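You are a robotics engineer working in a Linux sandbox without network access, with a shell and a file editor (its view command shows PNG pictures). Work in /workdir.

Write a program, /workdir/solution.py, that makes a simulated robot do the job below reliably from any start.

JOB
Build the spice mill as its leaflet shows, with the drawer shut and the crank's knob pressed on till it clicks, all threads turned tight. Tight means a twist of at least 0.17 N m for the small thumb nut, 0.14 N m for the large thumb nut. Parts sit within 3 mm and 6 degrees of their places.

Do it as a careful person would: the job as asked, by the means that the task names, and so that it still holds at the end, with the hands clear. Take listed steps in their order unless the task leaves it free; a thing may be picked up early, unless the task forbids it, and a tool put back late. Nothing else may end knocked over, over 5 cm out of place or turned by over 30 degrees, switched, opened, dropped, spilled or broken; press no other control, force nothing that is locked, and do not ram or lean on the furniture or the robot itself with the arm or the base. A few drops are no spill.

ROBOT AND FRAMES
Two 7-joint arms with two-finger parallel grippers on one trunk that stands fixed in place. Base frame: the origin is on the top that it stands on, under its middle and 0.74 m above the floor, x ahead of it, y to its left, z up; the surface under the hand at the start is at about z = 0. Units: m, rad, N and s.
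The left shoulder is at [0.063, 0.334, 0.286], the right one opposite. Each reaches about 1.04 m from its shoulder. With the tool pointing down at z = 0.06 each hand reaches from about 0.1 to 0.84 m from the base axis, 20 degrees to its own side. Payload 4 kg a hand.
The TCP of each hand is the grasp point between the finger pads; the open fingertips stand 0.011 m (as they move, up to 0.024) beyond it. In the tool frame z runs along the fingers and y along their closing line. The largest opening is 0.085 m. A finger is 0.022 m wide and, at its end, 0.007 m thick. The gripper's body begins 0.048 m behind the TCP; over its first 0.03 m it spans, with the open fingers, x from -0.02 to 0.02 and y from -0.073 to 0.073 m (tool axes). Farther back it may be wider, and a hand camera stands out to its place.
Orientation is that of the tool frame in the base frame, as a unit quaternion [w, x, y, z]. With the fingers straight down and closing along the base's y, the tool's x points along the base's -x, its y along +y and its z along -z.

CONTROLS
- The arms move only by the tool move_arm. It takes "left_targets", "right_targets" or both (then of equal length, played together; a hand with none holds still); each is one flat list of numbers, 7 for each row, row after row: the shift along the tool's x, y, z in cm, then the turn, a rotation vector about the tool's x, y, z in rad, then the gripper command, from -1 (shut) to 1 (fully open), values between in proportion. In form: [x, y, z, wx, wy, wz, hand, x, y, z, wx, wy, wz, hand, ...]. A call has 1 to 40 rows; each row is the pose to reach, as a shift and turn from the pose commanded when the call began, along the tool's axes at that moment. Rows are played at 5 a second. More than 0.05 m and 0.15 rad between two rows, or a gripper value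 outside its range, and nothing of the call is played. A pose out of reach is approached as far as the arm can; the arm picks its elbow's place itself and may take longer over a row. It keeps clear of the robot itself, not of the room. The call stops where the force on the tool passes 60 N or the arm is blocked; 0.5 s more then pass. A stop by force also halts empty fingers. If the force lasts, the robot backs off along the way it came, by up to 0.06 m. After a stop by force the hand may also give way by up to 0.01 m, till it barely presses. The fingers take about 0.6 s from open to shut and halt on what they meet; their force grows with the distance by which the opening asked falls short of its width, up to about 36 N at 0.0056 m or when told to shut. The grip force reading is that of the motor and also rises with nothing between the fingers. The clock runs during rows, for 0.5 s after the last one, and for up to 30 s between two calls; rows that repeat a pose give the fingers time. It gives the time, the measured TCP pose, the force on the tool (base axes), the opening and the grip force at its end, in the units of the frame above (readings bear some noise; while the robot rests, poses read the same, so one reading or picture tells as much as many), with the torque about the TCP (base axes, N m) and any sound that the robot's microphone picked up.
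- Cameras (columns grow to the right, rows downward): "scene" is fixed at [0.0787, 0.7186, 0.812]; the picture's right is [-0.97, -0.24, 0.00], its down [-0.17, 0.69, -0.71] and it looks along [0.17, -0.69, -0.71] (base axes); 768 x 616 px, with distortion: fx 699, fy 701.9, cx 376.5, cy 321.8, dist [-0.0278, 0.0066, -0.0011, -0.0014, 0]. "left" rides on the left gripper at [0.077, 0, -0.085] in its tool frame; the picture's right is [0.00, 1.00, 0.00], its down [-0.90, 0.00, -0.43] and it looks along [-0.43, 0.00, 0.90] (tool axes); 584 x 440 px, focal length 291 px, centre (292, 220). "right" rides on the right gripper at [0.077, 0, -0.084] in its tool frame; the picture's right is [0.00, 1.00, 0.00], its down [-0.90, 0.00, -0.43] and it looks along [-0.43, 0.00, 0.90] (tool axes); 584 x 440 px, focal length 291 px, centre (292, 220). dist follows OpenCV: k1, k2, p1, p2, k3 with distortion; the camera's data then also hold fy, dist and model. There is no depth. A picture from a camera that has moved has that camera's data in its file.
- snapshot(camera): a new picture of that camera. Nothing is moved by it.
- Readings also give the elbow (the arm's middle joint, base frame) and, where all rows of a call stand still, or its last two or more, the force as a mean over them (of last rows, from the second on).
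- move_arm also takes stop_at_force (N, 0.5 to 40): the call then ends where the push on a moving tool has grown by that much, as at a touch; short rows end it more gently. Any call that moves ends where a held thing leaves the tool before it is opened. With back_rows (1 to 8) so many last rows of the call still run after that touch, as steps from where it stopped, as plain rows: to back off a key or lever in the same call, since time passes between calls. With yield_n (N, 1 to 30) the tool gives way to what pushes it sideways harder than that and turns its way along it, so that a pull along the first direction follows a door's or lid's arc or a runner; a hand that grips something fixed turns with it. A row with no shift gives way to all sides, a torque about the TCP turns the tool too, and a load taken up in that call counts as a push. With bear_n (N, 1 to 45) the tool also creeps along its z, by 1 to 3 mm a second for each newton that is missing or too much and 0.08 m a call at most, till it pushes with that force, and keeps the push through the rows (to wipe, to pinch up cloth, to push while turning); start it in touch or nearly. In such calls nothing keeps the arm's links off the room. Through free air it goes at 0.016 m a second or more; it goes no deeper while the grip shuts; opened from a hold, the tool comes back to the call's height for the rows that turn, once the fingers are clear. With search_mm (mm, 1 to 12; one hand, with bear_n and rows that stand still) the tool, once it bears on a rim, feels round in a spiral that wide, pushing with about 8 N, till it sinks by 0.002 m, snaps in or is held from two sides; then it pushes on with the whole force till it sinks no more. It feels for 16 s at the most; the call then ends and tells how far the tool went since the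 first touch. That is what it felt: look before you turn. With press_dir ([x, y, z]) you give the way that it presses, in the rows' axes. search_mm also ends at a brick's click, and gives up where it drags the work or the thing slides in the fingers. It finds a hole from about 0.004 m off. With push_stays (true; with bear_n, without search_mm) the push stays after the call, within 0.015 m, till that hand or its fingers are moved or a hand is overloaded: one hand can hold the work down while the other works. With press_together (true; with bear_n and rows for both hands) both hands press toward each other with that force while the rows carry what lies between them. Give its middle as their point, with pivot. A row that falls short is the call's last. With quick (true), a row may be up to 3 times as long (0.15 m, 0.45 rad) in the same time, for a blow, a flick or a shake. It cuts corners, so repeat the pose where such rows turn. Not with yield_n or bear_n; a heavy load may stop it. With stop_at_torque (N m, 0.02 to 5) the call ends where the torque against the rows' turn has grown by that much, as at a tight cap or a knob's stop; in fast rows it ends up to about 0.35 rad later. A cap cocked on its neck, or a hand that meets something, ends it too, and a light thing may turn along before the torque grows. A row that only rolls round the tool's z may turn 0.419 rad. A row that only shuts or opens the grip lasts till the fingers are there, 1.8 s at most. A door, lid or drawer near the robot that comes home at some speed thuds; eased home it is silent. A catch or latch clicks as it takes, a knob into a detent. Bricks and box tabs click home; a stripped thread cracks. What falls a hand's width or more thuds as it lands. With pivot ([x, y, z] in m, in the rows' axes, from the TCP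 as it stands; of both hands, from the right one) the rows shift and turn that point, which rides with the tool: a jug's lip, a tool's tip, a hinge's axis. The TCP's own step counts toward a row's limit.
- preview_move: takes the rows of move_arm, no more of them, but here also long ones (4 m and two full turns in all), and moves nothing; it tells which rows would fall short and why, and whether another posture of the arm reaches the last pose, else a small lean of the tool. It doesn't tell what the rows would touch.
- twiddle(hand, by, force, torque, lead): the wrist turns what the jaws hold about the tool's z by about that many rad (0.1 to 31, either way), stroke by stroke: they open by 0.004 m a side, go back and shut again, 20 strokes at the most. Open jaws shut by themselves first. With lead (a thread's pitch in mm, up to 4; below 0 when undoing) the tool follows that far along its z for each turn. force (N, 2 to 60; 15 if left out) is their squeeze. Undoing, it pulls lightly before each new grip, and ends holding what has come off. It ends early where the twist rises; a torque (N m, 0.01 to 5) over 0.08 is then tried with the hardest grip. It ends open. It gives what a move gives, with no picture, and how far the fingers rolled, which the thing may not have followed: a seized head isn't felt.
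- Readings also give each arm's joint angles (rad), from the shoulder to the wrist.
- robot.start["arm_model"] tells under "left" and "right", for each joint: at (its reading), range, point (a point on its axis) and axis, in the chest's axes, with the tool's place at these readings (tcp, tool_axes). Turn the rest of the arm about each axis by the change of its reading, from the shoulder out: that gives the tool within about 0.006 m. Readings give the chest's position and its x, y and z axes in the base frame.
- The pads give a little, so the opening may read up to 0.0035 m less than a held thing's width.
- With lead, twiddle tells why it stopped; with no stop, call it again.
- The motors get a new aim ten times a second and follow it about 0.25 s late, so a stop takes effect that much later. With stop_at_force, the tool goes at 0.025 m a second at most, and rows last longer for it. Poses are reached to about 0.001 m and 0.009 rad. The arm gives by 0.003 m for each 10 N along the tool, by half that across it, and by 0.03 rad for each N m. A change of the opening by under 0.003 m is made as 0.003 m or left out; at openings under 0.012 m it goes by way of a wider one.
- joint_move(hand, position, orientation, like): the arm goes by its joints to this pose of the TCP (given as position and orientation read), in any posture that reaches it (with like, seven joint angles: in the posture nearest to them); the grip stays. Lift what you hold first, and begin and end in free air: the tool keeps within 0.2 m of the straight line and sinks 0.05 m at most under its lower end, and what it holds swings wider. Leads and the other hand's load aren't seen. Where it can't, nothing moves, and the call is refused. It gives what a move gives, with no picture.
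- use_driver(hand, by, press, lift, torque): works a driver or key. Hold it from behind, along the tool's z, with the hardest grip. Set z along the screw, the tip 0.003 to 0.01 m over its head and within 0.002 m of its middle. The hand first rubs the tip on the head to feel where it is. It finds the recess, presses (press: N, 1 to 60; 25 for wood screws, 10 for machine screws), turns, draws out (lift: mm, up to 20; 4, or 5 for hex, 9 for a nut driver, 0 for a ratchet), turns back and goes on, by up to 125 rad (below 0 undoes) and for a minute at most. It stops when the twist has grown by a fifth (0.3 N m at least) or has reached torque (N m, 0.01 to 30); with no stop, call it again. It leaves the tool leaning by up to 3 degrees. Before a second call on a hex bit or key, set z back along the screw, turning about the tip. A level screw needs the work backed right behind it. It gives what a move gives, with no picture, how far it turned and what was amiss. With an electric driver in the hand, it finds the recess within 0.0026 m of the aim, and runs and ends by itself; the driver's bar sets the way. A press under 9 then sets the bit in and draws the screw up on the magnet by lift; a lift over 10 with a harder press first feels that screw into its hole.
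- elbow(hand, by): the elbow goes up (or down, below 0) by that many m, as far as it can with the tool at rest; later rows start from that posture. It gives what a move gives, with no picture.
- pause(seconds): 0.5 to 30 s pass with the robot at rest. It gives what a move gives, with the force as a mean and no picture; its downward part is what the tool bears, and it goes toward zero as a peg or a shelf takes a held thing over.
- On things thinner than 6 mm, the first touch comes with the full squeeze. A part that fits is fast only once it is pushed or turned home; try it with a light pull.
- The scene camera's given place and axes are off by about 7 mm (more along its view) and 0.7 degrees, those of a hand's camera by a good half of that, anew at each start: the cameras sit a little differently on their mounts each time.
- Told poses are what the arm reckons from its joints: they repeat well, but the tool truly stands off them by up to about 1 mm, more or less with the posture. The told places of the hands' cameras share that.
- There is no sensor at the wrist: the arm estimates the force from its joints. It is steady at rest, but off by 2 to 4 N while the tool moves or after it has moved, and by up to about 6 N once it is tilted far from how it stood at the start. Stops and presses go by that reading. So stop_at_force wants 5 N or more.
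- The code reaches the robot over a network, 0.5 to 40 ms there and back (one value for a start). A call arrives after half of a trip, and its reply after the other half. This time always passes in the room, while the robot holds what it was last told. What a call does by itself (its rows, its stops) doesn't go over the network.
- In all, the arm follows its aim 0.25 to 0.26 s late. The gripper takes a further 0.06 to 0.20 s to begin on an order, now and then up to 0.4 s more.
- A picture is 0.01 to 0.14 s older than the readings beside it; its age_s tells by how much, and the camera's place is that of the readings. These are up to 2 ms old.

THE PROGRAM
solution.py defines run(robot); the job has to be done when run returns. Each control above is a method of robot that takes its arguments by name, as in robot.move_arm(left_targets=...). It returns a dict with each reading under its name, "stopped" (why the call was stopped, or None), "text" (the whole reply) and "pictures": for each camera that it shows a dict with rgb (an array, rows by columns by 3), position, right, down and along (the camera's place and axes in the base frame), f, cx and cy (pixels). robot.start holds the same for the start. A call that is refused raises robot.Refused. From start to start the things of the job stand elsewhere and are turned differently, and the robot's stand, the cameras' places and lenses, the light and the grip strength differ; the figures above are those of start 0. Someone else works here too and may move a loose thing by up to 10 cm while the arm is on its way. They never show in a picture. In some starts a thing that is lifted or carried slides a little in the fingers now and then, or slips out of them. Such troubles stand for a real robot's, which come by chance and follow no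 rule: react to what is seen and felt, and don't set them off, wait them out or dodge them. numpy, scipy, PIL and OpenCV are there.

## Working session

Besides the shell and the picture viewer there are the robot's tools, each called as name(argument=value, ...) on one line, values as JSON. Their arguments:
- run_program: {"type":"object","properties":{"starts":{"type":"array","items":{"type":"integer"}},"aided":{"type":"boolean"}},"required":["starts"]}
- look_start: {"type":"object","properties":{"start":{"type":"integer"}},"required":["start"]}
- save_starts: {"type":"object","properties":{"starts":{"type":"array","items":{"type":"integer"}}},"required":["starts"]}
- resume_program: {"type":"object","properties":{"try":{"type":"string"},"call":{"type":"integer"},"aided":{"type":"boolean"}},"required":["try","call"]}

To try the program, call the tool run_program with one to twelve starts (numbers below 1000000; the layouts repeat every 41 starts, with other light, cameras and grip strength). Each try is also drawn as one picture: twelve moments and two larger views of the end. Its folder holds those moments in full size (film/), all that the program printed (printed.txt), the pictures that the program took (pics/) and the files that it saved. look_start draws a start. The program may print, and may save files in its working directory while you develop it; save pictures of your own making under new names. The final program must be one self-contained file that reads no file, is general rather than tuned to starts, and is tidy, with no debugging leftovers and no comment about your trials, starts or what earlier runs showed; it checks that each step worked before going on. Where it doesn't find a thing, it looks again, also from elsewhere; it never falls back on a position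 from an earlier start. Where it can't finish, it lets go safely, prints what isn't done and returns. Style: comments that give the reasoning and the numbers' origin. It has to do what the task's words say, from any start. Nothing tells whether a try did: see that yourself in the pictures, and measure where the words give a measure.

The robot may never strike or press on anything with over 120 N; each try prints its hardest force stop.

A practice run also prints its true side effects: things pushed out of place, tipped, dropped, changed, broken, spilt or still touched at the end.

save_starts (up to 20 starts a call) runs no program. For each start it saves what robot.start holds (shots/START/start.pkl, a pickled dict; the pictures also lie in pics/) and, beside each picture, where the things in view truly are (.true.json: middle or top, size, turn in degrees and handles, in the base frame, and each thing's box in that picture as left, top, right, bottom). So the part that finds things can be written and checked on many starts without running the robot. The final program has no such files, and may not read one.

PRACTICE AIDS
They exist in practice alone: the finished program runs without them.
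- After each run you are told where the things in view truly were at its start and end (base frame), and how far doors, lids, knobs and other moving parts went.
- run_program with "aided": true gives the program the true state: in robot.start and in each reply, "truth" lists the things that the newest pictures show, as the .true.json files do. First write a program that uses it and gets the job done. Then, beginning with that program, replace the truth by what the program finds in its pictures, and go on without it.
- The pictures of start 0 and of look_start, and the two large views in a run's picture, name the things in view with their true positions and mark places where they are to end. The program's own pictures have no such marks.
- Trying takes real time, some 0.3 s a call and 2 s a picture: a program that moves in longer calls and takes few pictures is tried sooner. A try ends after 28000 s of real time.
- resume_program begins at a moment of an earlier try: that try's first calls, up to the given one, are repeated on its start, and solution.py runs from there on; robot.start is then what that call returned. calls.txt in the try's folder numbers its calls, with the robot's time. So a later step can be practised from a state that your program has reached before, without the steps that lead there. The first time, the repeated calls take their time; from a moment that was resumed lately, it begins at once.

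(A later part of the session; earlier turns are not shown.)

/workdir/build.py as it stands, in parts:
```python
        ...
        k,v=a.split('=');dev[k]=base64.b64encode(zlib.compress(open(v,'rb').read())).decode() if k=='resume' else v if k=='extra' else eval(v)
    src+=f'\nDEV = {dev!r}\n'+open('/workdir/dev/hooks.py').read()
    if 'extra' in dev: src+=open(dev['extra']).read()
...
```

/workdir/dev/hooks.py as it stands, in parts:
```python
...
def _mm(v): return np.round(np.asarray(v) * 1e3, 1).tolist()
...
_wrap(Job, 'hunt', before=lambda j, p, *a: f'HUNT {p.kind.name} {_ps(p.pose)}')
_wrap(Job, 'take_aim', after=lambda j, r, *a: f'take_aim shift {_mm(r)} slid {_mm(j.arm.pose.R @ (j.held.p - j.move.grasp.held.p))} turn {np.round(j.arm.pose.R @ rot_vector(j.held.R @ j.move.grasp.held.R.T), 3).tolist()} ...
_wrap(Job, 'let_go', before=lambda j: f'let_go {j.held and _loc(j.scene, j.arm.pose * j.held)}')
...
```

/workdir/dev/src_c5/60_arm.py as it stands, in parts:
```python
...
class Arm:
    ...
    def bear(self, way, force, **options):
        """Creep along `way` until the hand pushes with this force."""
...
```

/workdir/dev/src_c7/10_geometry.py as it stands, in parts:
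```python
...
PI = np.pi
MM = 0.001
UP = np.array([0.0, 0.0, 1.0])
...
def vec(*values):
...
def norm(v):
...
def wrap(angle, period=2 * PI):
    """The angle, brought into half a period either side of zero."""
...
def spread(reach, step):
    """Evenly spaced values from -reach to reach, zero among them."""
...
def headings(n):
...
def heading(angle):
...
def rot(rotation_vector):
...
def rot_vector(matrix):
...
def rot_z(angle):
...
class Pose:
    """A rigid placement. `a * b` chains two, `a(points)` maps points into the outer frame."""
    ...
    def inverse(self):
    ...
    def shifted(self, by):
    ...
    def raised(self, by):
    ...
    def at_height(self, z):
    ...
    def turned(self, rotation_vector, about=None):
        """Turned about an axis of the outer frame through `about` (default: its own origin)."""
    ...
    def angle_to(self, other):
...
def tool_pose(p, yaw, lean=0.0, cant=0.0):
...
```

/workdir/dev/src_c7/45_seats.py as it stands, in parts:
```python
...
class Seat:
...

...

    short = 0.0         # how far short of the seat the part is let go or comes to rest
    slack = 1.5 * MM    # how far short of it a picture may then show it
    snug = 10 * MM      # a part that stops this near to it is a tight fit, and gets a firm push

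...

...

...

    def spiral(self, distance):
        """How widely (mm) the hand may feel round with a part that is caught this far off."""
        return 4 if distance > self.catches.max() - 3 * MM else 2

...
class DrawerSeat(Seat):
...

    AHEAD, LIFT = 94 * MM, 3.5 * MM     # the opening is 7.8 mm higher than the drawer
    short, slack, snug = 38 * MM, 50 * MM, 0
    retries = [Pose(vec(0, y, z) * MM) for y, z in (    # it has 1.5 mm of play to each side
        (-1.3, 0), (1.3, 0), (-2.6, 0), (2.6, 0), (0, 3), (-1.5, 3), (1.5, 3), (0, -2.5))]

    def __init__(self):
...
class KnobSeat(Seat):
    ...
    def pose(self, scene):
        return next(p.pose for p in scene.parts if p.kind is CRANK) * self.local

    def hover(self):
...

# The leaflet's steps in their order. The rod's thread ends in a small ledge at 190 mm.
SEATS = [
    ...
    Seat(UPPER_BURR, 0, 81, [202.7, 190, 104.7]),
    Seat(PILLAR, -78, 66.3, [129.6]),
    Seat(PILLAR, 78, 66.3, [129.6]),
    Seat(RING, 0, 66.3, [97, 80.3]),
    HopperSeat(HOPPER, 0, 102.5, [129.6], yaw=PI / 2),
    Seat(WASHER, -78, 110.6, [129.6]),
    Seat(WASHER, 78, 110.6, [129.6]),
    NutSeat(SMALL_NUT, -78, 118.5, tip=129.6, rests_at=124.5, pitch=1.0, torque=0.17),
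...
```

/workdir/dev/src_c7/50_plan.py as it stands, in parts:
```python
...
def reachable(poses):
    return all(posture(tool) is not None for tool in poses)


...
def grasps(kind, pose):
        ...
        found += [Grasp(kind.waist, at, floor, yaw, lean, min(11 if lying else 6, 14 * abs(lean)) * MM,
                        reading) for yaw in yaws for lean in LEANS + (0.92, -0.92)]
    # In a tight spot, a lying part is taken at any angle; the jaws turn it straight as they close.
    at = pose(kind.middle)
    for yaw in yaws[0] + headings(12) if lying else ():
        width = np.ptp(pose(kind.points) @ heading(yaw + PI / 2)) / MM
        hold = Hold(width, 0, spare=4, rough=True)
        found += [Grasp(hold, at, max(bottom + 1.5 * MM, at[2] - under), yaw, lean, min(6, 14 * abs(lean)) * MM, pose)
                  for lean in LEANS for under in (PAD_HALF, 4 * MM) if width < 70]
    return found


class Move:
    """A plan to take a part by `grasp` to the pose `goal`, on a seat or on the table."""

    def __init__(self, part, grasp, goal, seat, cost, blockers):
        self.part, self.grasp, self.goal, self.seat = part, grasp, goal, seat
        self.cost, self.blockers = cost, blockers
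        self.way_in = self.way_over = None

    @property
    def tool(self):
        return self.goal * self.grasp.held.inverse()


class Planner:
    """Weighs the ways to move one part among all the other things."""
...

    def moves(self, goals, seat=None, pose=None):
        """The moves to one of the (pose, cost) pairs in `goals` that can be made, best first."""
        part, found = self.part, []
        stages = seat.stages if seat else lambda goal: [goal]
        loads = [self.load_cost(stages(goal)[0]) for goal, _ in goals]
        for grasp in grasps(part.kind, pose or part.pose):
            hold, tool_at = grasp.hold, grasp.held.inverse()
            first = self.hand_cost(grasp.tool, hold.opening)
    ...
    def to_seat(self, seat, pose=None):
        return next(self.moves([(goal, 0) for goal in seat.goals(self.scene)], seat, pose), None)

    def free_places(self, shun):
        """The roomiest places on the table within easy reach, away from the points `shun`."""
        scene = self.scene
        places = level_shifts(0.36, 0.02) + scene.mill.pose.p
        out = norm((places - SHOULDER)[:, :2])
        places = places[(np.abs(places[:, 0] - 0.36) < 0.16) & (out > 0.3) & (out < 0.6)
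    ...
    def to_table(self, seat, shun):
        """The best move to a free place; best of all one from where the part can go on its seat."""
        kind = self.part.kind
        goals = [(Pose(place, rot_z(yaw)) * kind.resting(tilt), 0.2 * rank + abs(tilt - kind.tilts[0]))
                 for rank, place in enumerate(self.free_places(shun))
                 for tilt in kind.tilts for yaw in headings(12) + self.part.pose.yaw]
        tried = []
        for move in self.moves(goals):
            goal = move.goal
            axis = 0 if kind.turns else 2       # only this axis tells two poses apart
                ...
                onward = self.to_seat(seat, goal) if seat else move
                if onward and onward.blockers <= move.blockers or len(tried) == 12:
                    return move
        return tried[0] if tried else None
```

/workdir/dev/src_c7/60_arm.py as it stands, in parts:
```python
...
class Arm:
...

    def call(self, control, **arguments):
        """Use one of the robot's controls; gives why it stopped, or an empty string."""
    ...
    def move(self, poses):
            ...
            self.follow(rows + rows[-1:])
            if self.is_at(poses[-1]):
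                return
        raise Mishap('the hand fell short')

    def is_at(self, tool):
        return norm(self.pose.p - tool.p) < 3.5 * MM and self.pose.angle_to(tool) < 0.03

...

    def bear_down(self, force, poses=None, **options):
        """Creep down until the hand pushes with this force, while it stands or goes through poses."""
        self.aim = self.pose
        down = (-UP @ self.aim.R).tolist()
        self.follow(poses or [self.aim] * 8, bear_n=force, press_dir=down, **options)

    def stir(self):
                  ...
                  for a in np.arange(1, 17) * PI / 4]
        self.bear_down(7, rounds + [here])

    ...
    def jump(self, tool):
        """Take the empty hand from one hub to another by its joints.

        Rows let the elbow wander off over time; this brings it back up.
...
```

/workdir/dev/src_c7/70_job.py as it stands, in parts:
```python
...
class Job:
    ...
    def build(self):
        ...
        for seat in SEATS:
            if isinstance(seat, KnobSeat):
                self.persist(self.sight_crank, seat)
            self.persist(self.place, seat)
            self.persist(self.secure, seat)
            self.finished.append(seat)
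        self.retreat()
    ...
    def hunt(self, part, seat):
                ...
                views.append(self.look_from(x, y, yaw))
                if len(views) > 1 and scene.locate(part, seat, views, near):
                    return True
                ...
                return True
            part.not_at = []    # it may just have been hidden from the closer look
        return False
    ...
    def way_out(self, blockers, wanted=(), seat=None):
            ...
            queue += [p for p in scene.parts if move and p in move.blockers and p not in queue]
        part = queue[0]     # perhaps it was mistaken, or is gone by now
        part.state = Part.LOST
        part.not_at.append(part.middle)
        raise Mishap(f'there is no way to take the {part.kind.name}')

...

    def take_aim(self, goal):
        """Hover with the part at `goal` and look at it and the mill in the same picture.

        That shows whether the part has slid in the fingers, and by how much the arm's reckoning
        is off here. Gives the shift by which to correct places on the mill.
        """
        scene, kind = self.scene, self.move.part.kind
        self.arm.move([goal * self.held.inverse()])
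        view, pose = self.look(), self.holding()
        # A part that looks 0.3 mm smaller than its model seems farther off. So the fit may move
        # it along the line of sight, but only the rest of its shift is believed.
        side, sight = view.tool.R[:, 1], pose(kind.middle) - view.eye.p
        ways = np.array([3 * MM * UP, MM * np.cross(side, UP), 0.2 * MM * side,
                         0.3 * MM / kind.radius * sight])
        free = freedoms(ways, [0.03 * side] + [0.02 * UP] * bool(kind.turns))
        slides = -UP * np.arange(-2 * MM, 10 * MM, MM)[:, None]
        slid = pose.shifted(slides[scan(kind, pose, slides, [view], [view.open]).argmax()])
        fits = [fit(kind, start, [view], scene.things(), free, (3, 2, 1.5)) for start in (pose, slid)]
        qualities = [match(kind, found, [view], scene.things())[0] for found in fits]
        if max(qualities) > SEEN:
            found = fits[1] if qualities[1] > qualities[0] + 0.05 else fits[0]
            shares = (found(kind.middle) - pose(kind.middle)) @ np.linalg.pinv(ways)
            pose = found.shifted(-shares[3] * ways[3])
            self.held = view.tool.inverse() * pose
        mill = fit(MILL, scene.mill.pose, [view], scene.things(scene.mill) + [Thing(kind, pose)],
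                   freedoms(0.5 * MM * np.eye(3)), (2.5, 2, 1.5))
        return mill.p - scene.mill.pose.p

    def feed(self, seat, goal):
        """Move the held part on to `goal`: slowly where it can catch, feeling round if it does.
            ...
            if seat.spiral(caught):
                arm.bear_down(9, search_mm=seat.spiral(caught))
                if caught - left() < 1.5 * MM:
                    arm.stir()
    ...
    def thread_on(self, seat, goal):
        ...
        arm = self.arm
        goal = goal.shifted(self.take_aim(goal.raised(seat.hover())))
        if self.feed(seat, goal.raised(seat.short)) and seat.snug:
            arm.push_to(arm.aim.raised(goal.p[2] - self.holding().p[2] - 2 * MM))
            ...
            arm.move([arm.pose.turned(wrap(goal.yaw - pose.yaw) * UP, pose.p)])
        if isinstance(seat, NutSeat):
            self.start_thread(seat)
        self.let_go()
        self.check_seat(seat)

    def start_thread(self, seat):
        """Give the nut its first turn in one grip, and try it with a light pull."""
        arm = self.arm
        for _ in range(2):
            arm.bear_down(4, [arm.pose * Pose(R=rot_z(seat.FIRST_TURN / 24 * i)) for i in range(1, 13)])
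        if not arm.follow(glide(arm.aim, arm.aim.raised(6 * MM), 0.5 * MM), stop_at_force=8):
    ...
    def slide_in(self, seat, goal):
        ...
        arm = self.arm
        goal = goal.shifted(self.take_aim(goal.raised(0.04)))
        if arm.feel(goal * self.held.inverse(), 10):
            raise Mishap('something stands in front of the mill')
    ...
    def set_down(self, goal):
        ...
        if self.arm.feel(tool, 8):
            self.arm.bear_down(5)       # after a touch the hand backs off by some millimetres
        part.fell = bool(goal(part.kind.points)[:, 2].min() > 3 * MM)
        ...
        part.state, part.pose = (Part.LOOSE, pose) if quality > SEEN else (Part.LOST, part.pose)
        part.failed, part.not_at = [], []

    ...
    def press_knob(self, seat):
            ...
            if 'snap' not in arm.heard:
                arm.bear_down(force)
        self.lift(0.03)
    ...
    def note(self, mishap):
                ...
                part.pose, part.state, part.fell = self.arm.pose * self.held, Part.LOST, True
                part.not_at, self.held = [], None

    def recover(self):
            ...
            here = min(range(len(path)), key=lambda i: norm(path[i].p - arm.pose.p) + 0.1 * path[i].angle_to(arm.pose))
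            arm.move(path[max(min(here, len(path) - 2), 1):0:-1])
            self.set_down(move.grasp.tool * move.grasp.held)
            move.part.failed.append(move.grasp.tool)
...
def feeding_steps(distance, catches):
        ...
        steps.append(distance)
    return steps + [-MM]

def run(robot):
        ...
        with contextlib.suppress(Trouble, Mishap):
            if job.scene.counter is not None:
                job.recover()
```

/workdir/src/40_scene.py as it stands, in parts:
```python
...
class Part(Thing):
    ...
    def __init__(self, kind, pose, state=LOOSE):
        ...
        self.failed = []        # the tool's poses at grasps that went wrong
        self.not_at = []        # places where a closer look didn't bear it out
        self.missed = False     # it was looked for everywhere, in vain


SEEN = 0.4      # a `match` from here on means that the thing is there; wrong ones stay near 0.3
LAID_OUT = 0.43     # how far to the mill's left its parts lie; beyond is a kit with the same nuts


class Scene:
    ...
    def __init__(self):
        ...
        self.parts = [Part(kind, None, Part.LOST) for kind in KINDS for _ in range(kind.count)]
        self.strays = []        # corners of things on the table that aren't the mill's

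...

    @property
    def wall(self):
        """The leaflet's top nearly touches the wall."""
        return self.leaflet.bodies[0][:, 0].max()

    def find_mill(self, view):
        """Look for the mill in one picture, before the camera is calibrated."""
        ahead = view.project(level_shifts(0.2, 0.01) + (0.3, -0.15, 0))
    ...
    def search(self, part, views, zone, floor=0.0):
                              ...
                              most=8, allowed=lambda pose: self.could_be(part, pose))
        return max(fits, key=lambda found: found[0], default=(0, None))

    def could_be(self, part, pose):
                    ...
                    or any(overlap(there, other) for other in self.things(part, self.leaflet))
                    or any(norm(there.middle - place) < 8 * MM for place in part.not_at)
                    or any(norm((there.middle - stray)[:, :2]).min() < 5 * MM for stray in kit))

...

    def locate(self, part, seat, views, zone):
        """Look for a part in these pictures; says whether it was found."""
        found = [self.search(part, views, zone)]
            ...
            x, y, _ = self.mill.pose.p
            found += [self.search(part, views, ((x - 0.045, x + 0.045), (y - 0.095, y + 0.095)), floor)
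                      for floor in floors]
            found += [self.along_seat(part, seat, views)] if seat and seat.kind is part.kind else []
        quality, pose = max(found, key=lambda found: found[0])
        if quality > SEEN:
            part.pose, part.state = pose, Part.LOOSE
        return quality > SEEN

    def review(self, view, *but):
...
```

```bash
cd /workdir; export OMP_NUM_THREADS=1 OPENBLAS_NUM_THREADS=1
cat > t39.py <<'E'
exec(open('lib.py').read())
import re
f='runs/027_start15/c184.pkl';S=scene_from(pickle.load(open(f,'rb')))
k=part_of(S,'hopper');P=Planner(S,k);seat=SEATS[7]
for i,m in enumerate(P.moves([(g,0) for g in seat.goals(S)],seat)):
    w=m.way_over;turn=sum(a.angle_to(b) for a,b in zip(w,w[1:]));Q=np.array([posture(t) for t in w])
    print(i,round(m.cost,2),'yaw',round(m.grasp.tool.yaw,2),round(m.tool.yaw,2),'lean',round(lean_of(m.tool),2),'turn',round(turn,2),'min',Q.min(0).round(2),'max',Q.max(0).round(2),'step',np.abs(np.diff(Q,axis=0)).max().round(2))
    if i==0: print(np.c_[[t.yaw for t in w],Q][::3])
    if i>8: break
# deviation of real joints from the closed form
R=[]
for f in glob.glob('runs/02[27]_*/log.txt'):
    for l in open(f):
        m=re.search(r'^  (\d+) t\S+ move_arm .*?\[(\S+), (\S+), (\S+)\] yaw (\S+) lean (\S+) n(\d+) .* q\[(.*?)\]',l)
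        if m and 'start15' not in f:
            t=tool_pose(vec(*map(float,m.groups()[1:4]))*MM,float(m[5]),float(m[6]));q=vec(*map(float,m[8].split(',')));c=posture(t)
            if c is not None: R.append((abs(q[2]),abs(q[6]-c[6]),abs(q[6]),f[5:-8],m[1],q,c.round(1)))
R.sort(key=lambda r:-r[1]);seen=set()
for r in R:
    key=(r[3],int(r[4])//15)
    if key not in seen and len(seen)<16: seen.add(key);print(r[3:])
print(np.percentile([r[0] for r in R],[50,90,99,100]),np.percentile([r[1] for r in R],[50,90,99,100]))
E
python t39.py
```

```text
0 1.12 yaw -2.1 -2.94 lean -0.65 turn 5.44 min [-0.12 -0.19  0.    0.55 -0.79  0.4  -2.89] max [0.97 1.3  0.   2.28 0.79 1.95 2.82] step 5.7
[[-2.096  0.891  1.301  0.     0.55   0.1    1.934  0.159]
 [-2.096  0.821  1.018  0.     0.909  0.141  1.85   0.219]
 [-2.096  0.739  0.8    0.     1.078  0.194  1.884  0.308]
 [-1.966  0.713  0.651  0.     1.176  0.289  1.899  0.473]
 [-1.578  0.819  0.543  0.     1.369  0.428  1.724  0.703]
 [-1.189  0.907  0.408  0.     1.593  0.552  1.515  0.907]
 [-0.8    0.963  0.253  0.     1.823  0.668  1.283  1.11 ]
 [-0.412  0.956  0.084  0.     2.036  0.767  1.024  1.359]
 [-0.023  0.826 -0.081  0.     2.202  0.769  0.712  1.774]
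 [ 0.365  0.512 -0.182  0.     2.282  0.227  0.406  2.815]
 [ 0.754  0.139 -0.143  0.     2.253 -0.682  0.586 -2.035]
 [ 1.142 -0.068 -0.002  0.     2.128 -0.787  0.926 -1.47 ]
 [ 1.531 -0.119  0.16   0.     1.946 -0.705  1.197 -1.171]
 [ 1.919 -0.083  0.311  0.     1.742 -0.589  1.426 -0.95 ]
 [ 2.308 -0.003  0.439  0.     1.543 -0.464  1.626 -0.745]
 [ 2.696  0.101  0.539  0.     1.376 -0.328  1.791 -0.525]
 [ 3.085  0.219  0.603  0.     1.264 -0.175  1.902 -0.279]
 [-2.939  0.301  0.621  0.     1.231 -0.064  1.937 -0.101]]
1 1.69 yaw -2.3 -3.14 lean -0.45 turn 0.84 min [ 0.26  0.46  0.    0.8  -0.11  1.71 -0.25] max [0.84 0.97 0.   1.41 0.07 1.88 0.15] step 0.09
2 1.69 yaw -2.5 2.94 lean -0.45 turn 0.84 min [ 0.2   0.44  0.    0.81 -0.17  1.68 -0.39] max [ 0.8   0.96  0.    1.44 -0.    1.89 -0.01] step 0.08
3 1.69 yaw -2.1 -2.94 lean -0.45 turn 0.84 min [ 0.31  0.47  0.    0.81 -0.05  1.73 -0.11] max [0.88 0.96 0.   1.39 0.13 1.86 0.31] step 0.09
4 2.05 yaw -2.5 -0.2 lean -0.45 turn 2.3 min [ 0.64 -0.08  0.    0.81 -0.07  0.87 -0.15] max [0.82 0.96 0.   2.08 0.5  1.89 2.07] step 0.2
5 2.31 yaw -2.3 0.0 lean -0.45 turn 2.3 min [ 0.55 -0.12  0.    0.8   0.    0.78  0.01] max [0.84 0.97 0.   2.12 0.5  1.88 2.4 ] step 0.25
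('022_start22', '399', array([ 1.6,  0.4,  1.2,  1.8, -0.4,  1.3, -3.1]), array([0.8, 0.3, 0. , 1.7, 0. , 1.2, 2.8]))
('027_start6', '299', array([ 1.5,  0.5,  1.3,  2.1, -0.6,  1. , -2.7]), array([0.6, 0.3, 0. , 2.1, 0. , 0.8, 2.8]))
('022_start17', '322', array([ 0.5,  0.7,  1.5,  2. , -0.8,  1.2, -3.1]), array([-0.4,  0.3,  0. ,  2. ,  0. ,  0.8,  2.3]))
('022_start22', '248', array([ 1.4,  1.1,  2.3,  1.9, -0.9,  2.1, -3.1]), array([0.6, 0.1, 0. , 1.8, 0. , 1.2, 1.8]))
('022_start7', '381', array([ 0.6,  1.1,  2.3,  1.9, -0.9,  2.1, -3.1]), array([-0.2,  0.1,  0. ,  1.9,  0. ,  1.2,  1.8]))
('022_start7', '374', array([ 0.6,  1.3,  2.3,  2. , -0.9,  2.1, -3.1]), array([-0.2,  0.1,  0. ,  1.9, -0. ,  1.1,  1.8]))
('022_start22', '239', array([ 1.4,  1.3,  2.3,  2. , -1. ,  2.1, -3.1]), array([0.6, 0.2, 0. , 2. , 0. , 1. , 1.8]))
('022_start7', '56', array([ 0.7,  0.9, -0.3,  2.3,  1.1,  1. , -1.7]), array([0.1, 0.5, 0. , 2.4, 0. , 0.3, 0.1]))
('022_start16', '103', array([ 0.9,  0.6, -0.1,  2.3,  0.7,  0.6,  1.8]), array([0.6, 0.4, 0. , 2.5, 0. , 0.2, 2.9]))
('027_start6', '132', array([-0.3, -0.4, -2. ,  2.4, -0.2,  0.6, -1.5]), array([ 2.1,  0.2,  0. ,  2.5,  0.4,  0.6, -2.4]))
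('022_start17', '247', array([ 0. ,  0.9,  1.3,  1.8, -0.9,  1.3, -1.6]), array([-0.7,  0.5,  0. ,  1.7,  0. ,  0.9, -2.4]))
('027_start1', '308', array([ 1.3,  0.6,  1.3,  2. , -0.7,  1. , -1.8]), array([ 0.4,  0.3,  0. ,  2. , -0. ,  0.8, -2.6]))
('027_start19', '233', array([ 1.3,  0.6,  1.3,  2. , -0.7,  1. , -1.8]), array([ 0.4,  0.3,  0. ,  2. , -0. ,  0.8, -2.6]))
('027_start4', '217', array([ 1.3,  0.6,  1.3,  2. , -0.7,  1. , -1.8]), array([ 0.4,  0.3,  0. ,  2. , -0. ,  0.8, -2.6]))
('022_start17', '311', array([ 0.5,  0.6,  1.3,  2.1, -0.7,  1. , -1.5]), array([-0.4,  0.3,  0. ,  2. , -0. ,  0.8, -2.3]))
('022_start22', '295', array([ 1.6,  0.7,  1.2,  1.8, -0.7,  1.2, -1.8]), array([ 0.9,  0.5,  0. ,  1.7, -0. ,  0.9, -2.5]))
[0.1 0.5 1.5 2.3] [0.057 0.32  1.635 5.863]
```

```bash
cd /workdir; export OMP_NUM_THREADS=1 OPENBLAS_NUM_THREADS=1
cat > t40.py <<'E'
exec(open('lib.py').read())
import re,collections
out=collections.defaultdict(list)
for f in sorted(glob.glob(f'runs/{sys.argv[1]}_*/log.txt')):
    L=open(f).read().split('\n');run=f.split('/')[1]
    for i,l in enumerate(L):
        if l.startswith('take_aim'):
            n=int(L[i-1].split()[0]);d=pickle.load(open(f'runs/{run}/p{n:03d}.pkl','rb'));S=scene_from(d['state']);held=_un(d['state']['held'])
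            p=dict(d['pic']);p['rgb']=np.zeros((440,584,3),'u1');V=mkview(p,S.camera,d['gap']);kind=S.parts[d['state']['part']].kind
            rec=(V.tool*held)(kind.middle);T=[vec(*t['centre']) for t in d['truth'] if TN.get(t['name']) is kind];T=[t for t in T if norm(t-rec)<.02]
            if not T: continue
            slid=vec(*map(float,re.search(r'slid \[(.*?)\]',l)[1].split(',')));shift=vec(*map(float,re.search(r'shift \[(.*?)\]',l)[1].split(',')))
            x=np.cross(V.tool.R[:,1],UP);e=(T[0]-rec)*1e3
            out[kind.name].append((e[2],slid[2],e@x,slid@x,e@V.tool.R[:,1],slid@V.tool.R[:,1],shift[2]))
print('true z | est z | true x | est x | true y | est y | mill z')
for k,v in out.items():
    v=np.array(v);print(f'{k:16s}',len(v),'mean',v.mean(0).round(1),'sd',v.std(0).round(1),'min z',v[:,0].min().round(1))
v=np.vstack([np.array(v) for v in out.values()]);print(v.mean(0),v.std(0));print(np.corrcoef(v.T).round(2))
E
python t40.py 027
```

```text
true z | est z | true x | est x | true y | est y | mill z
drawer           14 mean [ 0.1 -1.4  0.2  0.5 -0.1 -0.1 -0.4] sd [0.4 1.  0.6 0.3 0.6 0.2 0.4] min z -0.4
lower burr       8 mean [ 0.1 -0.8  0.2  0.2  0.   0.  -0.3] sd [0.6 0.4 0.5 0.7 0.5 0.1 0.1] min z -1.0
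copper bush      8 mean [-0.3 -1.   0.   0.2 -0.2 -0.1 -0.5] sd [0.3 0.5 0.3 0.5 0.3 0.1 0.2] min z -0.7
upper burr       8 mean [-0.1 -1.2  0.2  1.  -0.1 -0.  -0.3] sd [0.2 0.5 0.4 0.6 0.6 0.3 0.4] min z -0.4
pillar           16 mean [ 0.2 -0.5  0.5  0.5 -0.1 -0.  -0.7] sd [0.4 0.4 0.6 0.5 0.4 0.1 0.4] min z -0.5
burr ring        8 mean [-0.2 -0.7  0.2  1.2 -0.2  0.  -0.3] sd [0.3 0.3 0.8 1.1 0.4 0.2 0.2] min z -0.7
hopper           7 mean [ 0.1 -0.9  0.4  0.  -0.3  0.1 -0.1] sd [0.4 0.2 0.4 0.6 0.3 0.1 0.3] min z -0.5
washer           15 mean [ 0.  -1.2  0.5 -0.  -0.3 -0.1 -0.7] sd [0.7 0.4 0.6 0.4 0.3 0.1 0.2] min z -2.5
small thumb nut  14 mean [ 0.  -0.7  0.5 -0.2 -0.2 -0.  -0.8] sd [0.4 0.5 0.5 0.4 0.6 0.1 0.2] min z -0.5
lid              7 mean [-0.3 -1.2  0.2  0.3 -0.3  0.  -0.7] sd [0.3 0.4 0.2 0.5 0.5 0.  0.3] min z -0.5
crank            7 mean [-0.3  0.  -0.  -0.4 -0.2 -0.2 -0.6] sd [1.4 0.5 0.6 0.5 0.3 0.2 0.2] min z -3.7
collar           7 mean [ 0.2 -0.7  0.6  0.5 -0.1 -0.  -0.8] sd [0.4 0.2 0.5 0.4 0.4 0.  0.1] min z -0.2
large thumb nut  7 mean [-0.5 -1.1  0.5 -0.4 -0.3 -0.1 -0.7] sd [1.4 1.1 0.4 0.5 0.4 0.  0.2] min z -3.9
knob             2 mean [ 1.2  0.   0.2  0.1 -0.2 -0.1  0. ] sd [0.  1.  0.2 0.1 0.2 0.  0. ] min z 1.2
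[-0.021 -0.888  0.329  0.26  -0.181 -0.041 -0.555] [0.671 0.692 0.553 0.701 0.456 0.141 0.356]
[[ 1.    0.31  0.08  0.08  0.16  0.03 -0.04]
 [ 0.31  1.   -0.03 -0.06  0.01  0.04  0.02]
 [ 0.08 -0.03  1.    0.04 -0.01 -0.03 -0.2 ]
 [ 0.08 -0.06  0.04  1.    0.12  0.26  0.12]
 [ 0.16  0.01 -0.01  0.12  1.    0.16  0.14]
 [ 0.03  0.04 -0.03  0.26  0.16  1.    0.09]
 [-0.04  0.02 -0.2   0.12  0.14  0.09  1.  ]]
```

```bash
cd /workdir; export OMP_NUM_THREADS=1 OPENBLAS_NUM_THREADS=1
cat > t41.py <<'E'
exec(open('lib.py').read())
import re,collections
out=[]
for f in sorted(glob.glob(f'runs/{sys.argv[1]}_*/log.txt')):
    L=open(f).read().split('\n');run=f.split('/')[1];rows=[]
    for i,l in enumerate(L):
        if l.startswith('take_aim'):
            n=int(L[i-1].split()[0]);d=pickle.load(open(f'runs/{run}/p{n:03d}.pkl','rb'));S=scene_from(d['state']);held=_un(d['state']['held'])
            p=dict(d['pic']);p['rgb']=np.zeros((440,584,3),'u1');V=mkview(p,S.camera,d['gap']);kind=S.parts[d['state']['part']].kind
            rec=(V.tool*held)(kind.middle);T=[t for t in d['truth'] if TN.get(t['name']) is kind and norm(vec(*t['centre'])-rec)<.02]
            if not T: continue
            slid=vec(*map(float,re.search(r'slid \[(.*?)\]',l)[1].split(',')));shift=vec(*map(float,re.search(r'shift \[(.*?)\]',l)[1].split(',')))
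            turn=vec(*map(float,re.search(r'turn \[(.*?)\]',l)[1].split(',')))
            e=(vec(*T[0]['centre'])-rec)*1e3
            ye=np.degrees(wrap(np.radians(T[0]['yaw'])-(V.tool*held).yaw,PI/2)) if kind.turns else 0
            if norm(e)>1.8 or T[0]['tilt']>1 or abs(ye)>1.2: print(run,n,kind.name,'true',e.round(1),'est',slid,'lean',round(lean_of(V.tool),2),'tilt',T[0]['tilt'],'yaw err',round(ye,1),np.degrees(turn).round(1))
            rows.append(np.r_[e[:2],shift[:2],slid[:2]])
    rows=np.array(rows);print(run,S.mill.pose.p*1e3,rows.mean(0).round(2));out.append(rows-rows.mean(0))
v=np.vstack(out);print(v.std(0));print(np.corrcoef(v.T).round(2))
E
python t41.py 027
```

```text
027_start1 [ 394.478 -106.57     0.   ] [ 0.03 -0.2   0.01 -0.14  0.02 -0.26]
027_start15 [ 395.5   -206.289    0.   ] [-0.1  -0.56 -0.27 -0.19 -0.19 -0.16]
027_start19 197 washer true [ 0.  -0.5  0.1] est [-0.2 -0.4 -1. ] lean 0.25 tilt 2 yaw err 0 [-0.7 -0.  -0.1]
027_start19 [ 394.831 -107.255    0.   ] [-0.04 -0.15 -0.02  0.09 -0.23 -0.11]
027_start2 241 burr ring true [ 0.2  1.7 -0.6] est [-0.6 -0.8 -0.9] lean -0.65 tilt 0 yaw err 0 [ 0.2  0.1 -0.1]
027_start2 306 washer true [ 0.4  1.5 -2.5] est [ 0.2 -0.8 -2. ] lean 0.24 tilt 0 yaw err 0 [-0.8 -0.1 -0.2]
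027_start2 [344.347 -57.657   0.   ] [ 0.11  0.76  0.18 -0.14  0.05 -0.25]
027_start3 353 crank true [ 0.6 -0.8 -3.7] est [ 0.1 -0.3 -0.2] lean 0.25 tilt 5 yaw err 0.1 [ 2.4 -0.3  0.2]
027_start3 409 large thumb nut true [ 0.4 -0.6 -3.9] est [-1.3 -0.1 -3.8] lean -0.0 tilt 0 yaw err 0 [-0.2  1.3  0.1]
027_start3 [ 395.028 -106.536    0.   ] [-0.19 -0.53  0.05 -0.   -0.23 -0.08]
027_start39 245 washer true [-0.6 -1.8  0.4] est [-0.  -0.8 -1. ] lean 0.25 tilt 0 yaw err 0 [-0.7  0.1 -0.2]
027_start39 [345.005 -56.271   0.   ] [ 0.09 -0.53 -0.12 -0.11 -0.21 -0.26]
027_start4 [ 394.639 -107.01     0.   ] [ 0.18 -0.05  0.06 -0.01 -0.09 -0.05]
027_start6 [345.573 -56.64    0.   ] [-0.11 -0.36 -0.11  0.07  0.02 -0.24]
[0.468 0.468 0.289 0.28  0.478 0.539]
[[ 1.   -0.06  0.08  0.08  0.23  0.08]
 [-0.06  1.   -0.2  -0.4  -0.09  0.18]
 [ 0.08 -0.2   1.    0.24  0.12 -0.13]
 [ 0.08 -0.4   0.24  1.    0.32 -0.28]
 [ 0.23 -0.09  0.12  0.32  1.   -0.23]
 [ 0.08  0.18 -0.13 -0.28 -0.23  1.  ]]
```

```bash
cd /workdir; export OMP_NUM_THREADS=1 OPENBLAS_NUM_THREADS=1
cat > e.py <<'E'
from sub import sub
sub('50_plan.py',
('''    return all(posture(tool) is not None for tool in poses)
''','''    """Whether the arm can go through these poses, without a joint leaping from one to the next."""
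    joints = [posture(tool) for tool in poses]
    return all(q is not None for q in joints) and np.abs(np.diff(joints, axis=0)).max(initial=0) < 0.6
'''),
('''                        reading) for yaw in yaws for lean in LEANS + (0.92, -0.92)]
    # In a tight spot, a lying part is taken at any angle; the jaws turn it straight as they close.
    at = pose(kind.middle)
    for yaw in yaws[0] + headings(12) if lying else ():
        width = np.ptp(pose(kind.points) @ heading(yaw + PI / 2)) / MM
        hold = Hold(width, 0, spare=4, rough=True)
        found += [Grasp(hold, at, max(bottom + 1.5 * MM, at[2] - under), yaw, lean, min(6, 14 * abs(lean)) * MM, pose)
                  for lean in LEANS for under in (PAD_HALF, 4 * MM) if width < 70]
    return found
''','''                        reading) for yaw in yaws for lean in LEANS + (0.92, -0.92)]
    return found


def tight_grasps(kind, pose, square_to):
    """Rough ways to take a part that is hemmed in, with little play and up to 6 mm off the pads' middle.

    A lying part is taken at any angle: the jaws turn it straight as they close.
    """
    points, axis, found = pose(kind.points), pose.R[:, 2], []
    bottom, at = points[:, 2].min(), pose(kind.middle)
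    for yaw, offset in itertools.product(square_to + headings(36), spread(6 * MM, 6 * MM)):
        if abs(axis[2]) > 0.9:
            holds = [(hold.width, pose(hold.at), hold.floor) for hold in kind.holds if hold.sides is None]
        else:
            width = np.ptp(points @ heading(yaw + PI / 2))
            holds = [(width, at, max(1.5 * MM, at[2] - bottom - under))
                     for under in (PAD_HALF, 4 * MM) if width < 0.07]
        askew = abs(axis @ heading(yaw) * axis @ heading(yaw + PI / 2))
        for width, middle, floor in holds:
            hold = Hold(width / MM, 0, spare=3, cost=2 * askew + 0.5 * bool(offset), rough=True)
            found += [Grasp(hold, middle + offset * heading(yaw), bottom + floor, yaw, lean, 0, pose)
                      for lean in LEANS]
    return found
'''),
('''    def moves(self, goals, seat=None, pose=None):
        """The moves to one of the (pose, cost) pairs in `goals` that can be made, best first."""
''','''    def moves(self, choice, goals, seat=None):
        """The moves by a grasp in `choice` to one of the (pose, cost) pairs in `goals`, best first."""
'''),
('''        for grasp in grasps(part.kind, pose or part.pose):
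''','''        for grasp in choice:
'''),
('''        return next(self.moves([(goal, 0) for goal in seat.goals(self.scene)], seat, pose), None)
''','''        choice = grasps(self.part.kind, pose or self.part.pose)
        return next(self.moves(choice, [(goal, 0) for goal in seat.goals(self.scene)], seat), None)
'''),
('''        kind = self.part.kind
        goals = [(Pose(place, rot_z(yaw))''','''        kind, pose = self.part.kind, self.part.pose
        goals = [(Pose(place, rot_z(yaw))'''),
('''headings(12) + self.part.pose.yaw]
        tried = []
        for move in self.moves(goals):
''','''headings(12) + pose.yaw]
        best = self.best_to_go_on(self.moves(grasps(kind, pose), goals), seat)
        if best and not best.blockers:
            return best
        choice = sorted(tight_grasps(kind, pose, self.scene.mill.pose.yaw),
                        key=lambda grasp: self.hand_cost(grasp.tool, grasp.hold.opening)[0] + grasp.hold.cost)
        return min(filter(None, [best, next(self.moves(choice[:60], goals), None)]),
                   key=lambda move: len(move.blockers), default=None)

    def best_to_go_on(self, moves, seat):
        """The first of these moves after which the part can go on its seat; failing that, the first."""
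        kind, tried = self.part.kind, []
        for move in moves:
'''),
('''                if onward and onward.blockers <= move.blockers or len(tried) == 12:
                    return move
''','''                if onward and onward.blockers <= move.blockers:
                    return move
                if len(tried) == 12:
                    break
'''))
sub('60_arm.py',
('''            if self.is_at(poses[-1]):
                return
        raise Mishap('the hand fell short')
''','''            if self.is_at(poses[-1]):
                return
            if norm(self.pose.p - poses[-1].p) > 0.02 or self.pose.angle_to(poses[-1]) > 0.2:
                break
        raise Mishap('the hand fell short')
'''),
('''    def bear_down(self, force, poses=None, **options):
        """Creep down until the hand pushes with this force, while it stands or goes through poses."""
        self.aim = self.pose
        down = (-UP @ self.aim.R).tolist()
        self.follow(poses or [self.aim] * 8, bear_n=force, press_dir=down, **options)
''','''    def bear(self, force, poses=None, way=-UP, **options):
        """Creep on until the hand pushes with this force, while it stands or goes through poses."""
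        self.aim = self.pose
        self.follow(poses or [self.aim] * 8, bear_n=force, press_dir=(way @ self.aim.R).tolist(), **options)
'''),
('self.bear_down(7','self.bear(7'),
('''    def call(self, control''','''    @property
    def wound_up(self):
        """Whether rows have left the arm in a posture far from the one that plans count on."""
        planned = posture(self.pose)
        return planned is None or np.abs(planned - self.joints).max() > 1.5

    def call(self, control'''),
('''        """Take the empty hand from one hub to another by its joints.
''','''        """Take the hand from one hub to another by its joints.
'''))
sub('45_seats.py',
('slack = 1.5 * MM    #','slack = 2.5 * MM    #'),
('''    AHEAD, LIFT = 94 * MM, 3.5 * MM     # the opening is 7.8 mm higher than the drawer
''','''    AHEAD, LIFT = 94 * MM, 3 * MM       # the opening is 6 mm higher than the drawer
'''),
('''    retries = [Pose(vec(0, y, z) * MM) for y, z in (    # it has 1.5 mm of play to each side
        (-1.3, 0), (1.3, 0), (-2.6, 0), (2.6, 0), (0, 3), (-1.5, 3), (1.5, 3), (0, -2.5))]
''','''    retries = [Pose(vec(0, y, z) * MM) for y, z in (    # it has 0.5 mm of play to each side
        (-0.7, 0), (0.7, 0), (0, 3), (-1.5, -1), (1.5, -1), (0, 6))]
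'''),
('''    def spiral(self, distance):
        return 0
''','''    def spiral(self, distance):
        return 3
'''),
('''        return next(p.pose for p in scene.parts if p.kind is CRANK) * self.local
''','''        return scene.crank.pose * self.local
'''),
("The rod's thread ends in a small ledge at 190 mm.","Each thread ends in a small ledge, 12.7 mm under its tip."),
('Seat(PILLAR, -78, 66.3, [129.6])','Seat(PILLAR, -78, 66.3, [129.6, 116.9])'),
('Seat(PILLAR, 78, 66.3, [129.6])','Seat(PILLAR, 78, 66.3, [129.6, 116.9])'),
('102.5, [129.6]','102.5, [129.6, 116.9]'),
('Seat(WASHER, -78, 110.6, [129.6])','Seat(WASHER, -78, 110.6, [129.6, 116.9])'),
('Seat(WASHER, 78, 110.6, [129.6])','Seat(WASHER, 78, 110.6, [129.6, 116.9])'))
sub('40_scene.py',
('''        self.not_at = []        # places where a closer look didn't bear it out
''','''        self.refuted = []       # places where a closer look didn't bear it out
'''),
('''SEEN = 0.4      # a `match` from here on means that the thing is there; wrong ones stay near 0.3
''','''SEEN = 0.4      # a `match` from here on means that the thing is there; wrong ones stay near 0.3
DOUBT = 0.15    # what a match has to be better by where there is a reason to doubt it
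'''),
('''        self.strays = []        # corners''','''        self.crank = next(part for part in self.parts if part.kind is CRANK)
        self.strays = []        # corners'''),
('''        return max(fits, key=lambda found: found[0], default=(0, None))
''','''        fits = [(quality - DOUBT * sum(norm(pose(kind.middle) - place) < 0.02 for place in part.refuted), pose)
                for quality, pose in fits]
        return max(fits, key=lambda found: found[0], default=(0, None))
'''),
('''                    or any(norm(there.middle - place) < 8 * MM for place in part.not_at)
''',''),
('''    def locate(self, part, seat, views, zone):
''','''    def locate(self, part, seat, views, zone, least=SEEN):
'''),
('''            found += [self.search(part, views, ((x - 0.045, x + 0.045), (y - 0.095, y + 0.095)), floor)
                      for floor in floors]
            found += [self.along_seat(part, seat, views)] if seat and seat.kind is part.kind else []
        quality, pose = max(found, key=lambda found: found[0])
        if quality > SEEN:
            part.pose, part.state = pose, Part.LOOSE
        return quality > SEEN
''','''            for floor in floors:    # the mill's many edges make for chance matches
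                quality, pose = self.search(part, views, ((x - 0.045, x + 0.045), (y - 0.095, y + 0.095)), floor)
                found.append((quality - DOUBT, pose))
            if seat and seat.kind is part.kind:
                quality, pose = self.along_seat(part, seat, views)
                found.append((quality + DOUBT * (quality > SEEN), pose))
        quality, pose = max(found, key=lambda found: found[0])
        if quality > least:
            part.pose, part.state = pose, Part.LOOSE
        return quality > least
'''))
sub('70_job.py',
('scene.locate(part, seat, views, near):','scene.locate(part, seat, views, near, SEEN + DOUBT):'),
('part.not_at = []    # it may','part.refuted = []   # it may'),
('''        part = queue[0]     # perhaps it was mistaken, or is gone by now
        part.state = Part.LOST
        part.not_at.append(part.middle)
''','''        part = queue[0]     # perhaps it was mistaken, or is gone by now
        part.state = Part.LOST
        part.refuted.append(part.middle)
'''),
('''            part.not_at.append(part.middle)
            part.failed''','''            part.refuted.append(part.middle)
            part.failed'''),
('part.failed, part.not_at = [], []','part.failed, part.refuted = [], []'),
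('part.not_at, self.held = [], None','part.refuted, self.held = [], None'),
('arm.bear_down(9, search_mm=seat.spiral(caught))\n                if caught - left() < 1.5 * MM:','arm.bear(9, way=way, search_mm=seat.spiral(caught))\n                if caught - left() < 1.5 * MM and way[2]:'),
('arm.bear_down(4,','arm.bear(4,'),('self.arm.bear_down(5)  ','self.arm.bear(5)       '),('arm.bear_down(force)','arm.bear(force)'),
('''        goal = goal.shifted(self.take_aim(goal.raised(seat.hover())))
''','''        self.take_aim(goal.raised(seat.hover()))
'''),
('''        goal = goal.shifted(self.take_aim(goal.raised(0.04)))
''','''        self.take_aim(goal.raised(0.04))
'''),
('''        if isinstance(seat, NutSeat):
            self.start_thread(seat)
''','''        if isinstance(seat, KnobSeat):
            self.straighten_crank()
        if isinstance(seat, NutSeat):
            self.start_thread(seat)
'''),
('''    def start_thread(self, seat):
''','''    def straighten_crank(self):
        """Lead the crank by the knob, within its square's play, to point along the mill."""
        mill, crank = self.scene.mill.pose, self.scene.crank
        x, y, _ = mill.inverse()(self.holding().p)
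        turn = np.clip(-np.arctan2(x, -y), -0.07, 0.07) * UP
        self.arm.move([self.arm.pose.turned(turn, mill.p)])
        crank.pose = Pose(crank.pose.p, rot(turn) @ crank.pose.R)

    def start_thread(self, seat):
'''),
('''        scene = self.scene
        crank = next(part for part in scene.parts if part.kind is CRANK)
''','''        scene, crank = self.scene, self.scene.crank
'''),
('''            arm.move(path[max(min(here, len(path) - 2), 1):0:-1])
''','''            here = max(min(here, len(path) - 2), 1)
            if arm.wound_up and arm.pose.p[2] > 0.25:
                arm.jump(path[here].raised(0.05))   # on such a move the hand may sink by 0.05 m
            arm.move(path[here:0:-1])
'''),
('return steps + [-MM]','return steps + [-0.5 * MM]'),
('''            if job.scene.counter is not None:
                job.recover()''','''            if job.scene.counter is not None:
                job.recover()
        with contextlib.suppress(Mishap):
            if job.held:    # there was no way back: it is set down on whatever is under it
                job.arm.feel(job.arm.pose.at_height(0), 8)
                job.let_go()'''))
s=open('src/70_job.py').read()
a=s.index('    def take_aim(self, goal):');b=s.index('    def feed(self, seat, goal):')
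s=s[:a]+'''    def take_aim(self, goal):
        """Hover with the part at `goal`, and see whether it has slid or swung in the fingers."""
        kind, others = self.move.part.kind, self.scene.things()
        self.arm.move([goal * self.held.inverse()])
        view, pose = self.look(), self.holding()
        side, middle = view.tool.R[:, 1], pose(kind.middle)
        pads = view.tool((fingertip(view.gap) - 5 * MM) * UP)
        swings = [pose.turned(angle * side, pads) for angle in spread(0.24, 0.03)]
        slides = -UP * np.arange(0, 10 * MM, MM)[:, None]
        scores = np.array([scan(kind, swung, slides, [view], [view.open]) for swung in swings])
        i, j = np.unravel_index(scores.argmax(), scores.shape)
        # A part that looks 0.3 mm smaller than its model seems farther off. So the fit may also
        # move it along the line of sight, and sideways by the picture's error, but of all that
        # only the slide and the swing are believed.
        free = freedoms([2 * MM * UP, 0.3 * MM / kind.radius * (middle - view.eye.p),
                         0.5 * MM * np.cross(side, UP), 0.3 * MM * side])
        free = np.vstack([free, 0.03 * np.r_[np.cross(side, middle - pads), side]])
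        fits = [fit(kind, start, [view], others, free, (3, 2, 1.5))
                for start in (pose, swings[i].shifted(slides[j]))]
        plain, moved = (match(kind, found, [view], others)[0] for found in fits)
        found = fits[int(moved > plain + 0.05)]
        change = np.r_[found(kind.middle) - middle, rot_vector(found.R @ pose.R.T)]
        slide, *_, swing = np.linalg.lstsq(free.T, change, rcond=None)[0] * (2 * MM, 0, 0, 0, 0.03)
        # The hand's own reckoning is good to 0.5 mm; the picture only counts where it is far off that.
        if max(plain, moved) > SEEN:
            pose = pose.turned(swing * (abs(swing) > 0.035) * side, pads).raised(slide * (slide < -2.3 * MM))
            self.held = view.tool.inverse() * pose

'''+s[b:]
open('src/70_job.py','w').write(s)
h=open('dev/hooks.py').read()
h=h.replace("take_aim shift {_mm(r)} slid","take_aim shift [0, 0, 0] slid")
open('dev/hooks.py','w').write(h)
E
python e.py; grep -n "not_at\|bear_down" src/*.py dev/hooks.py
```

```text
(no output)
```

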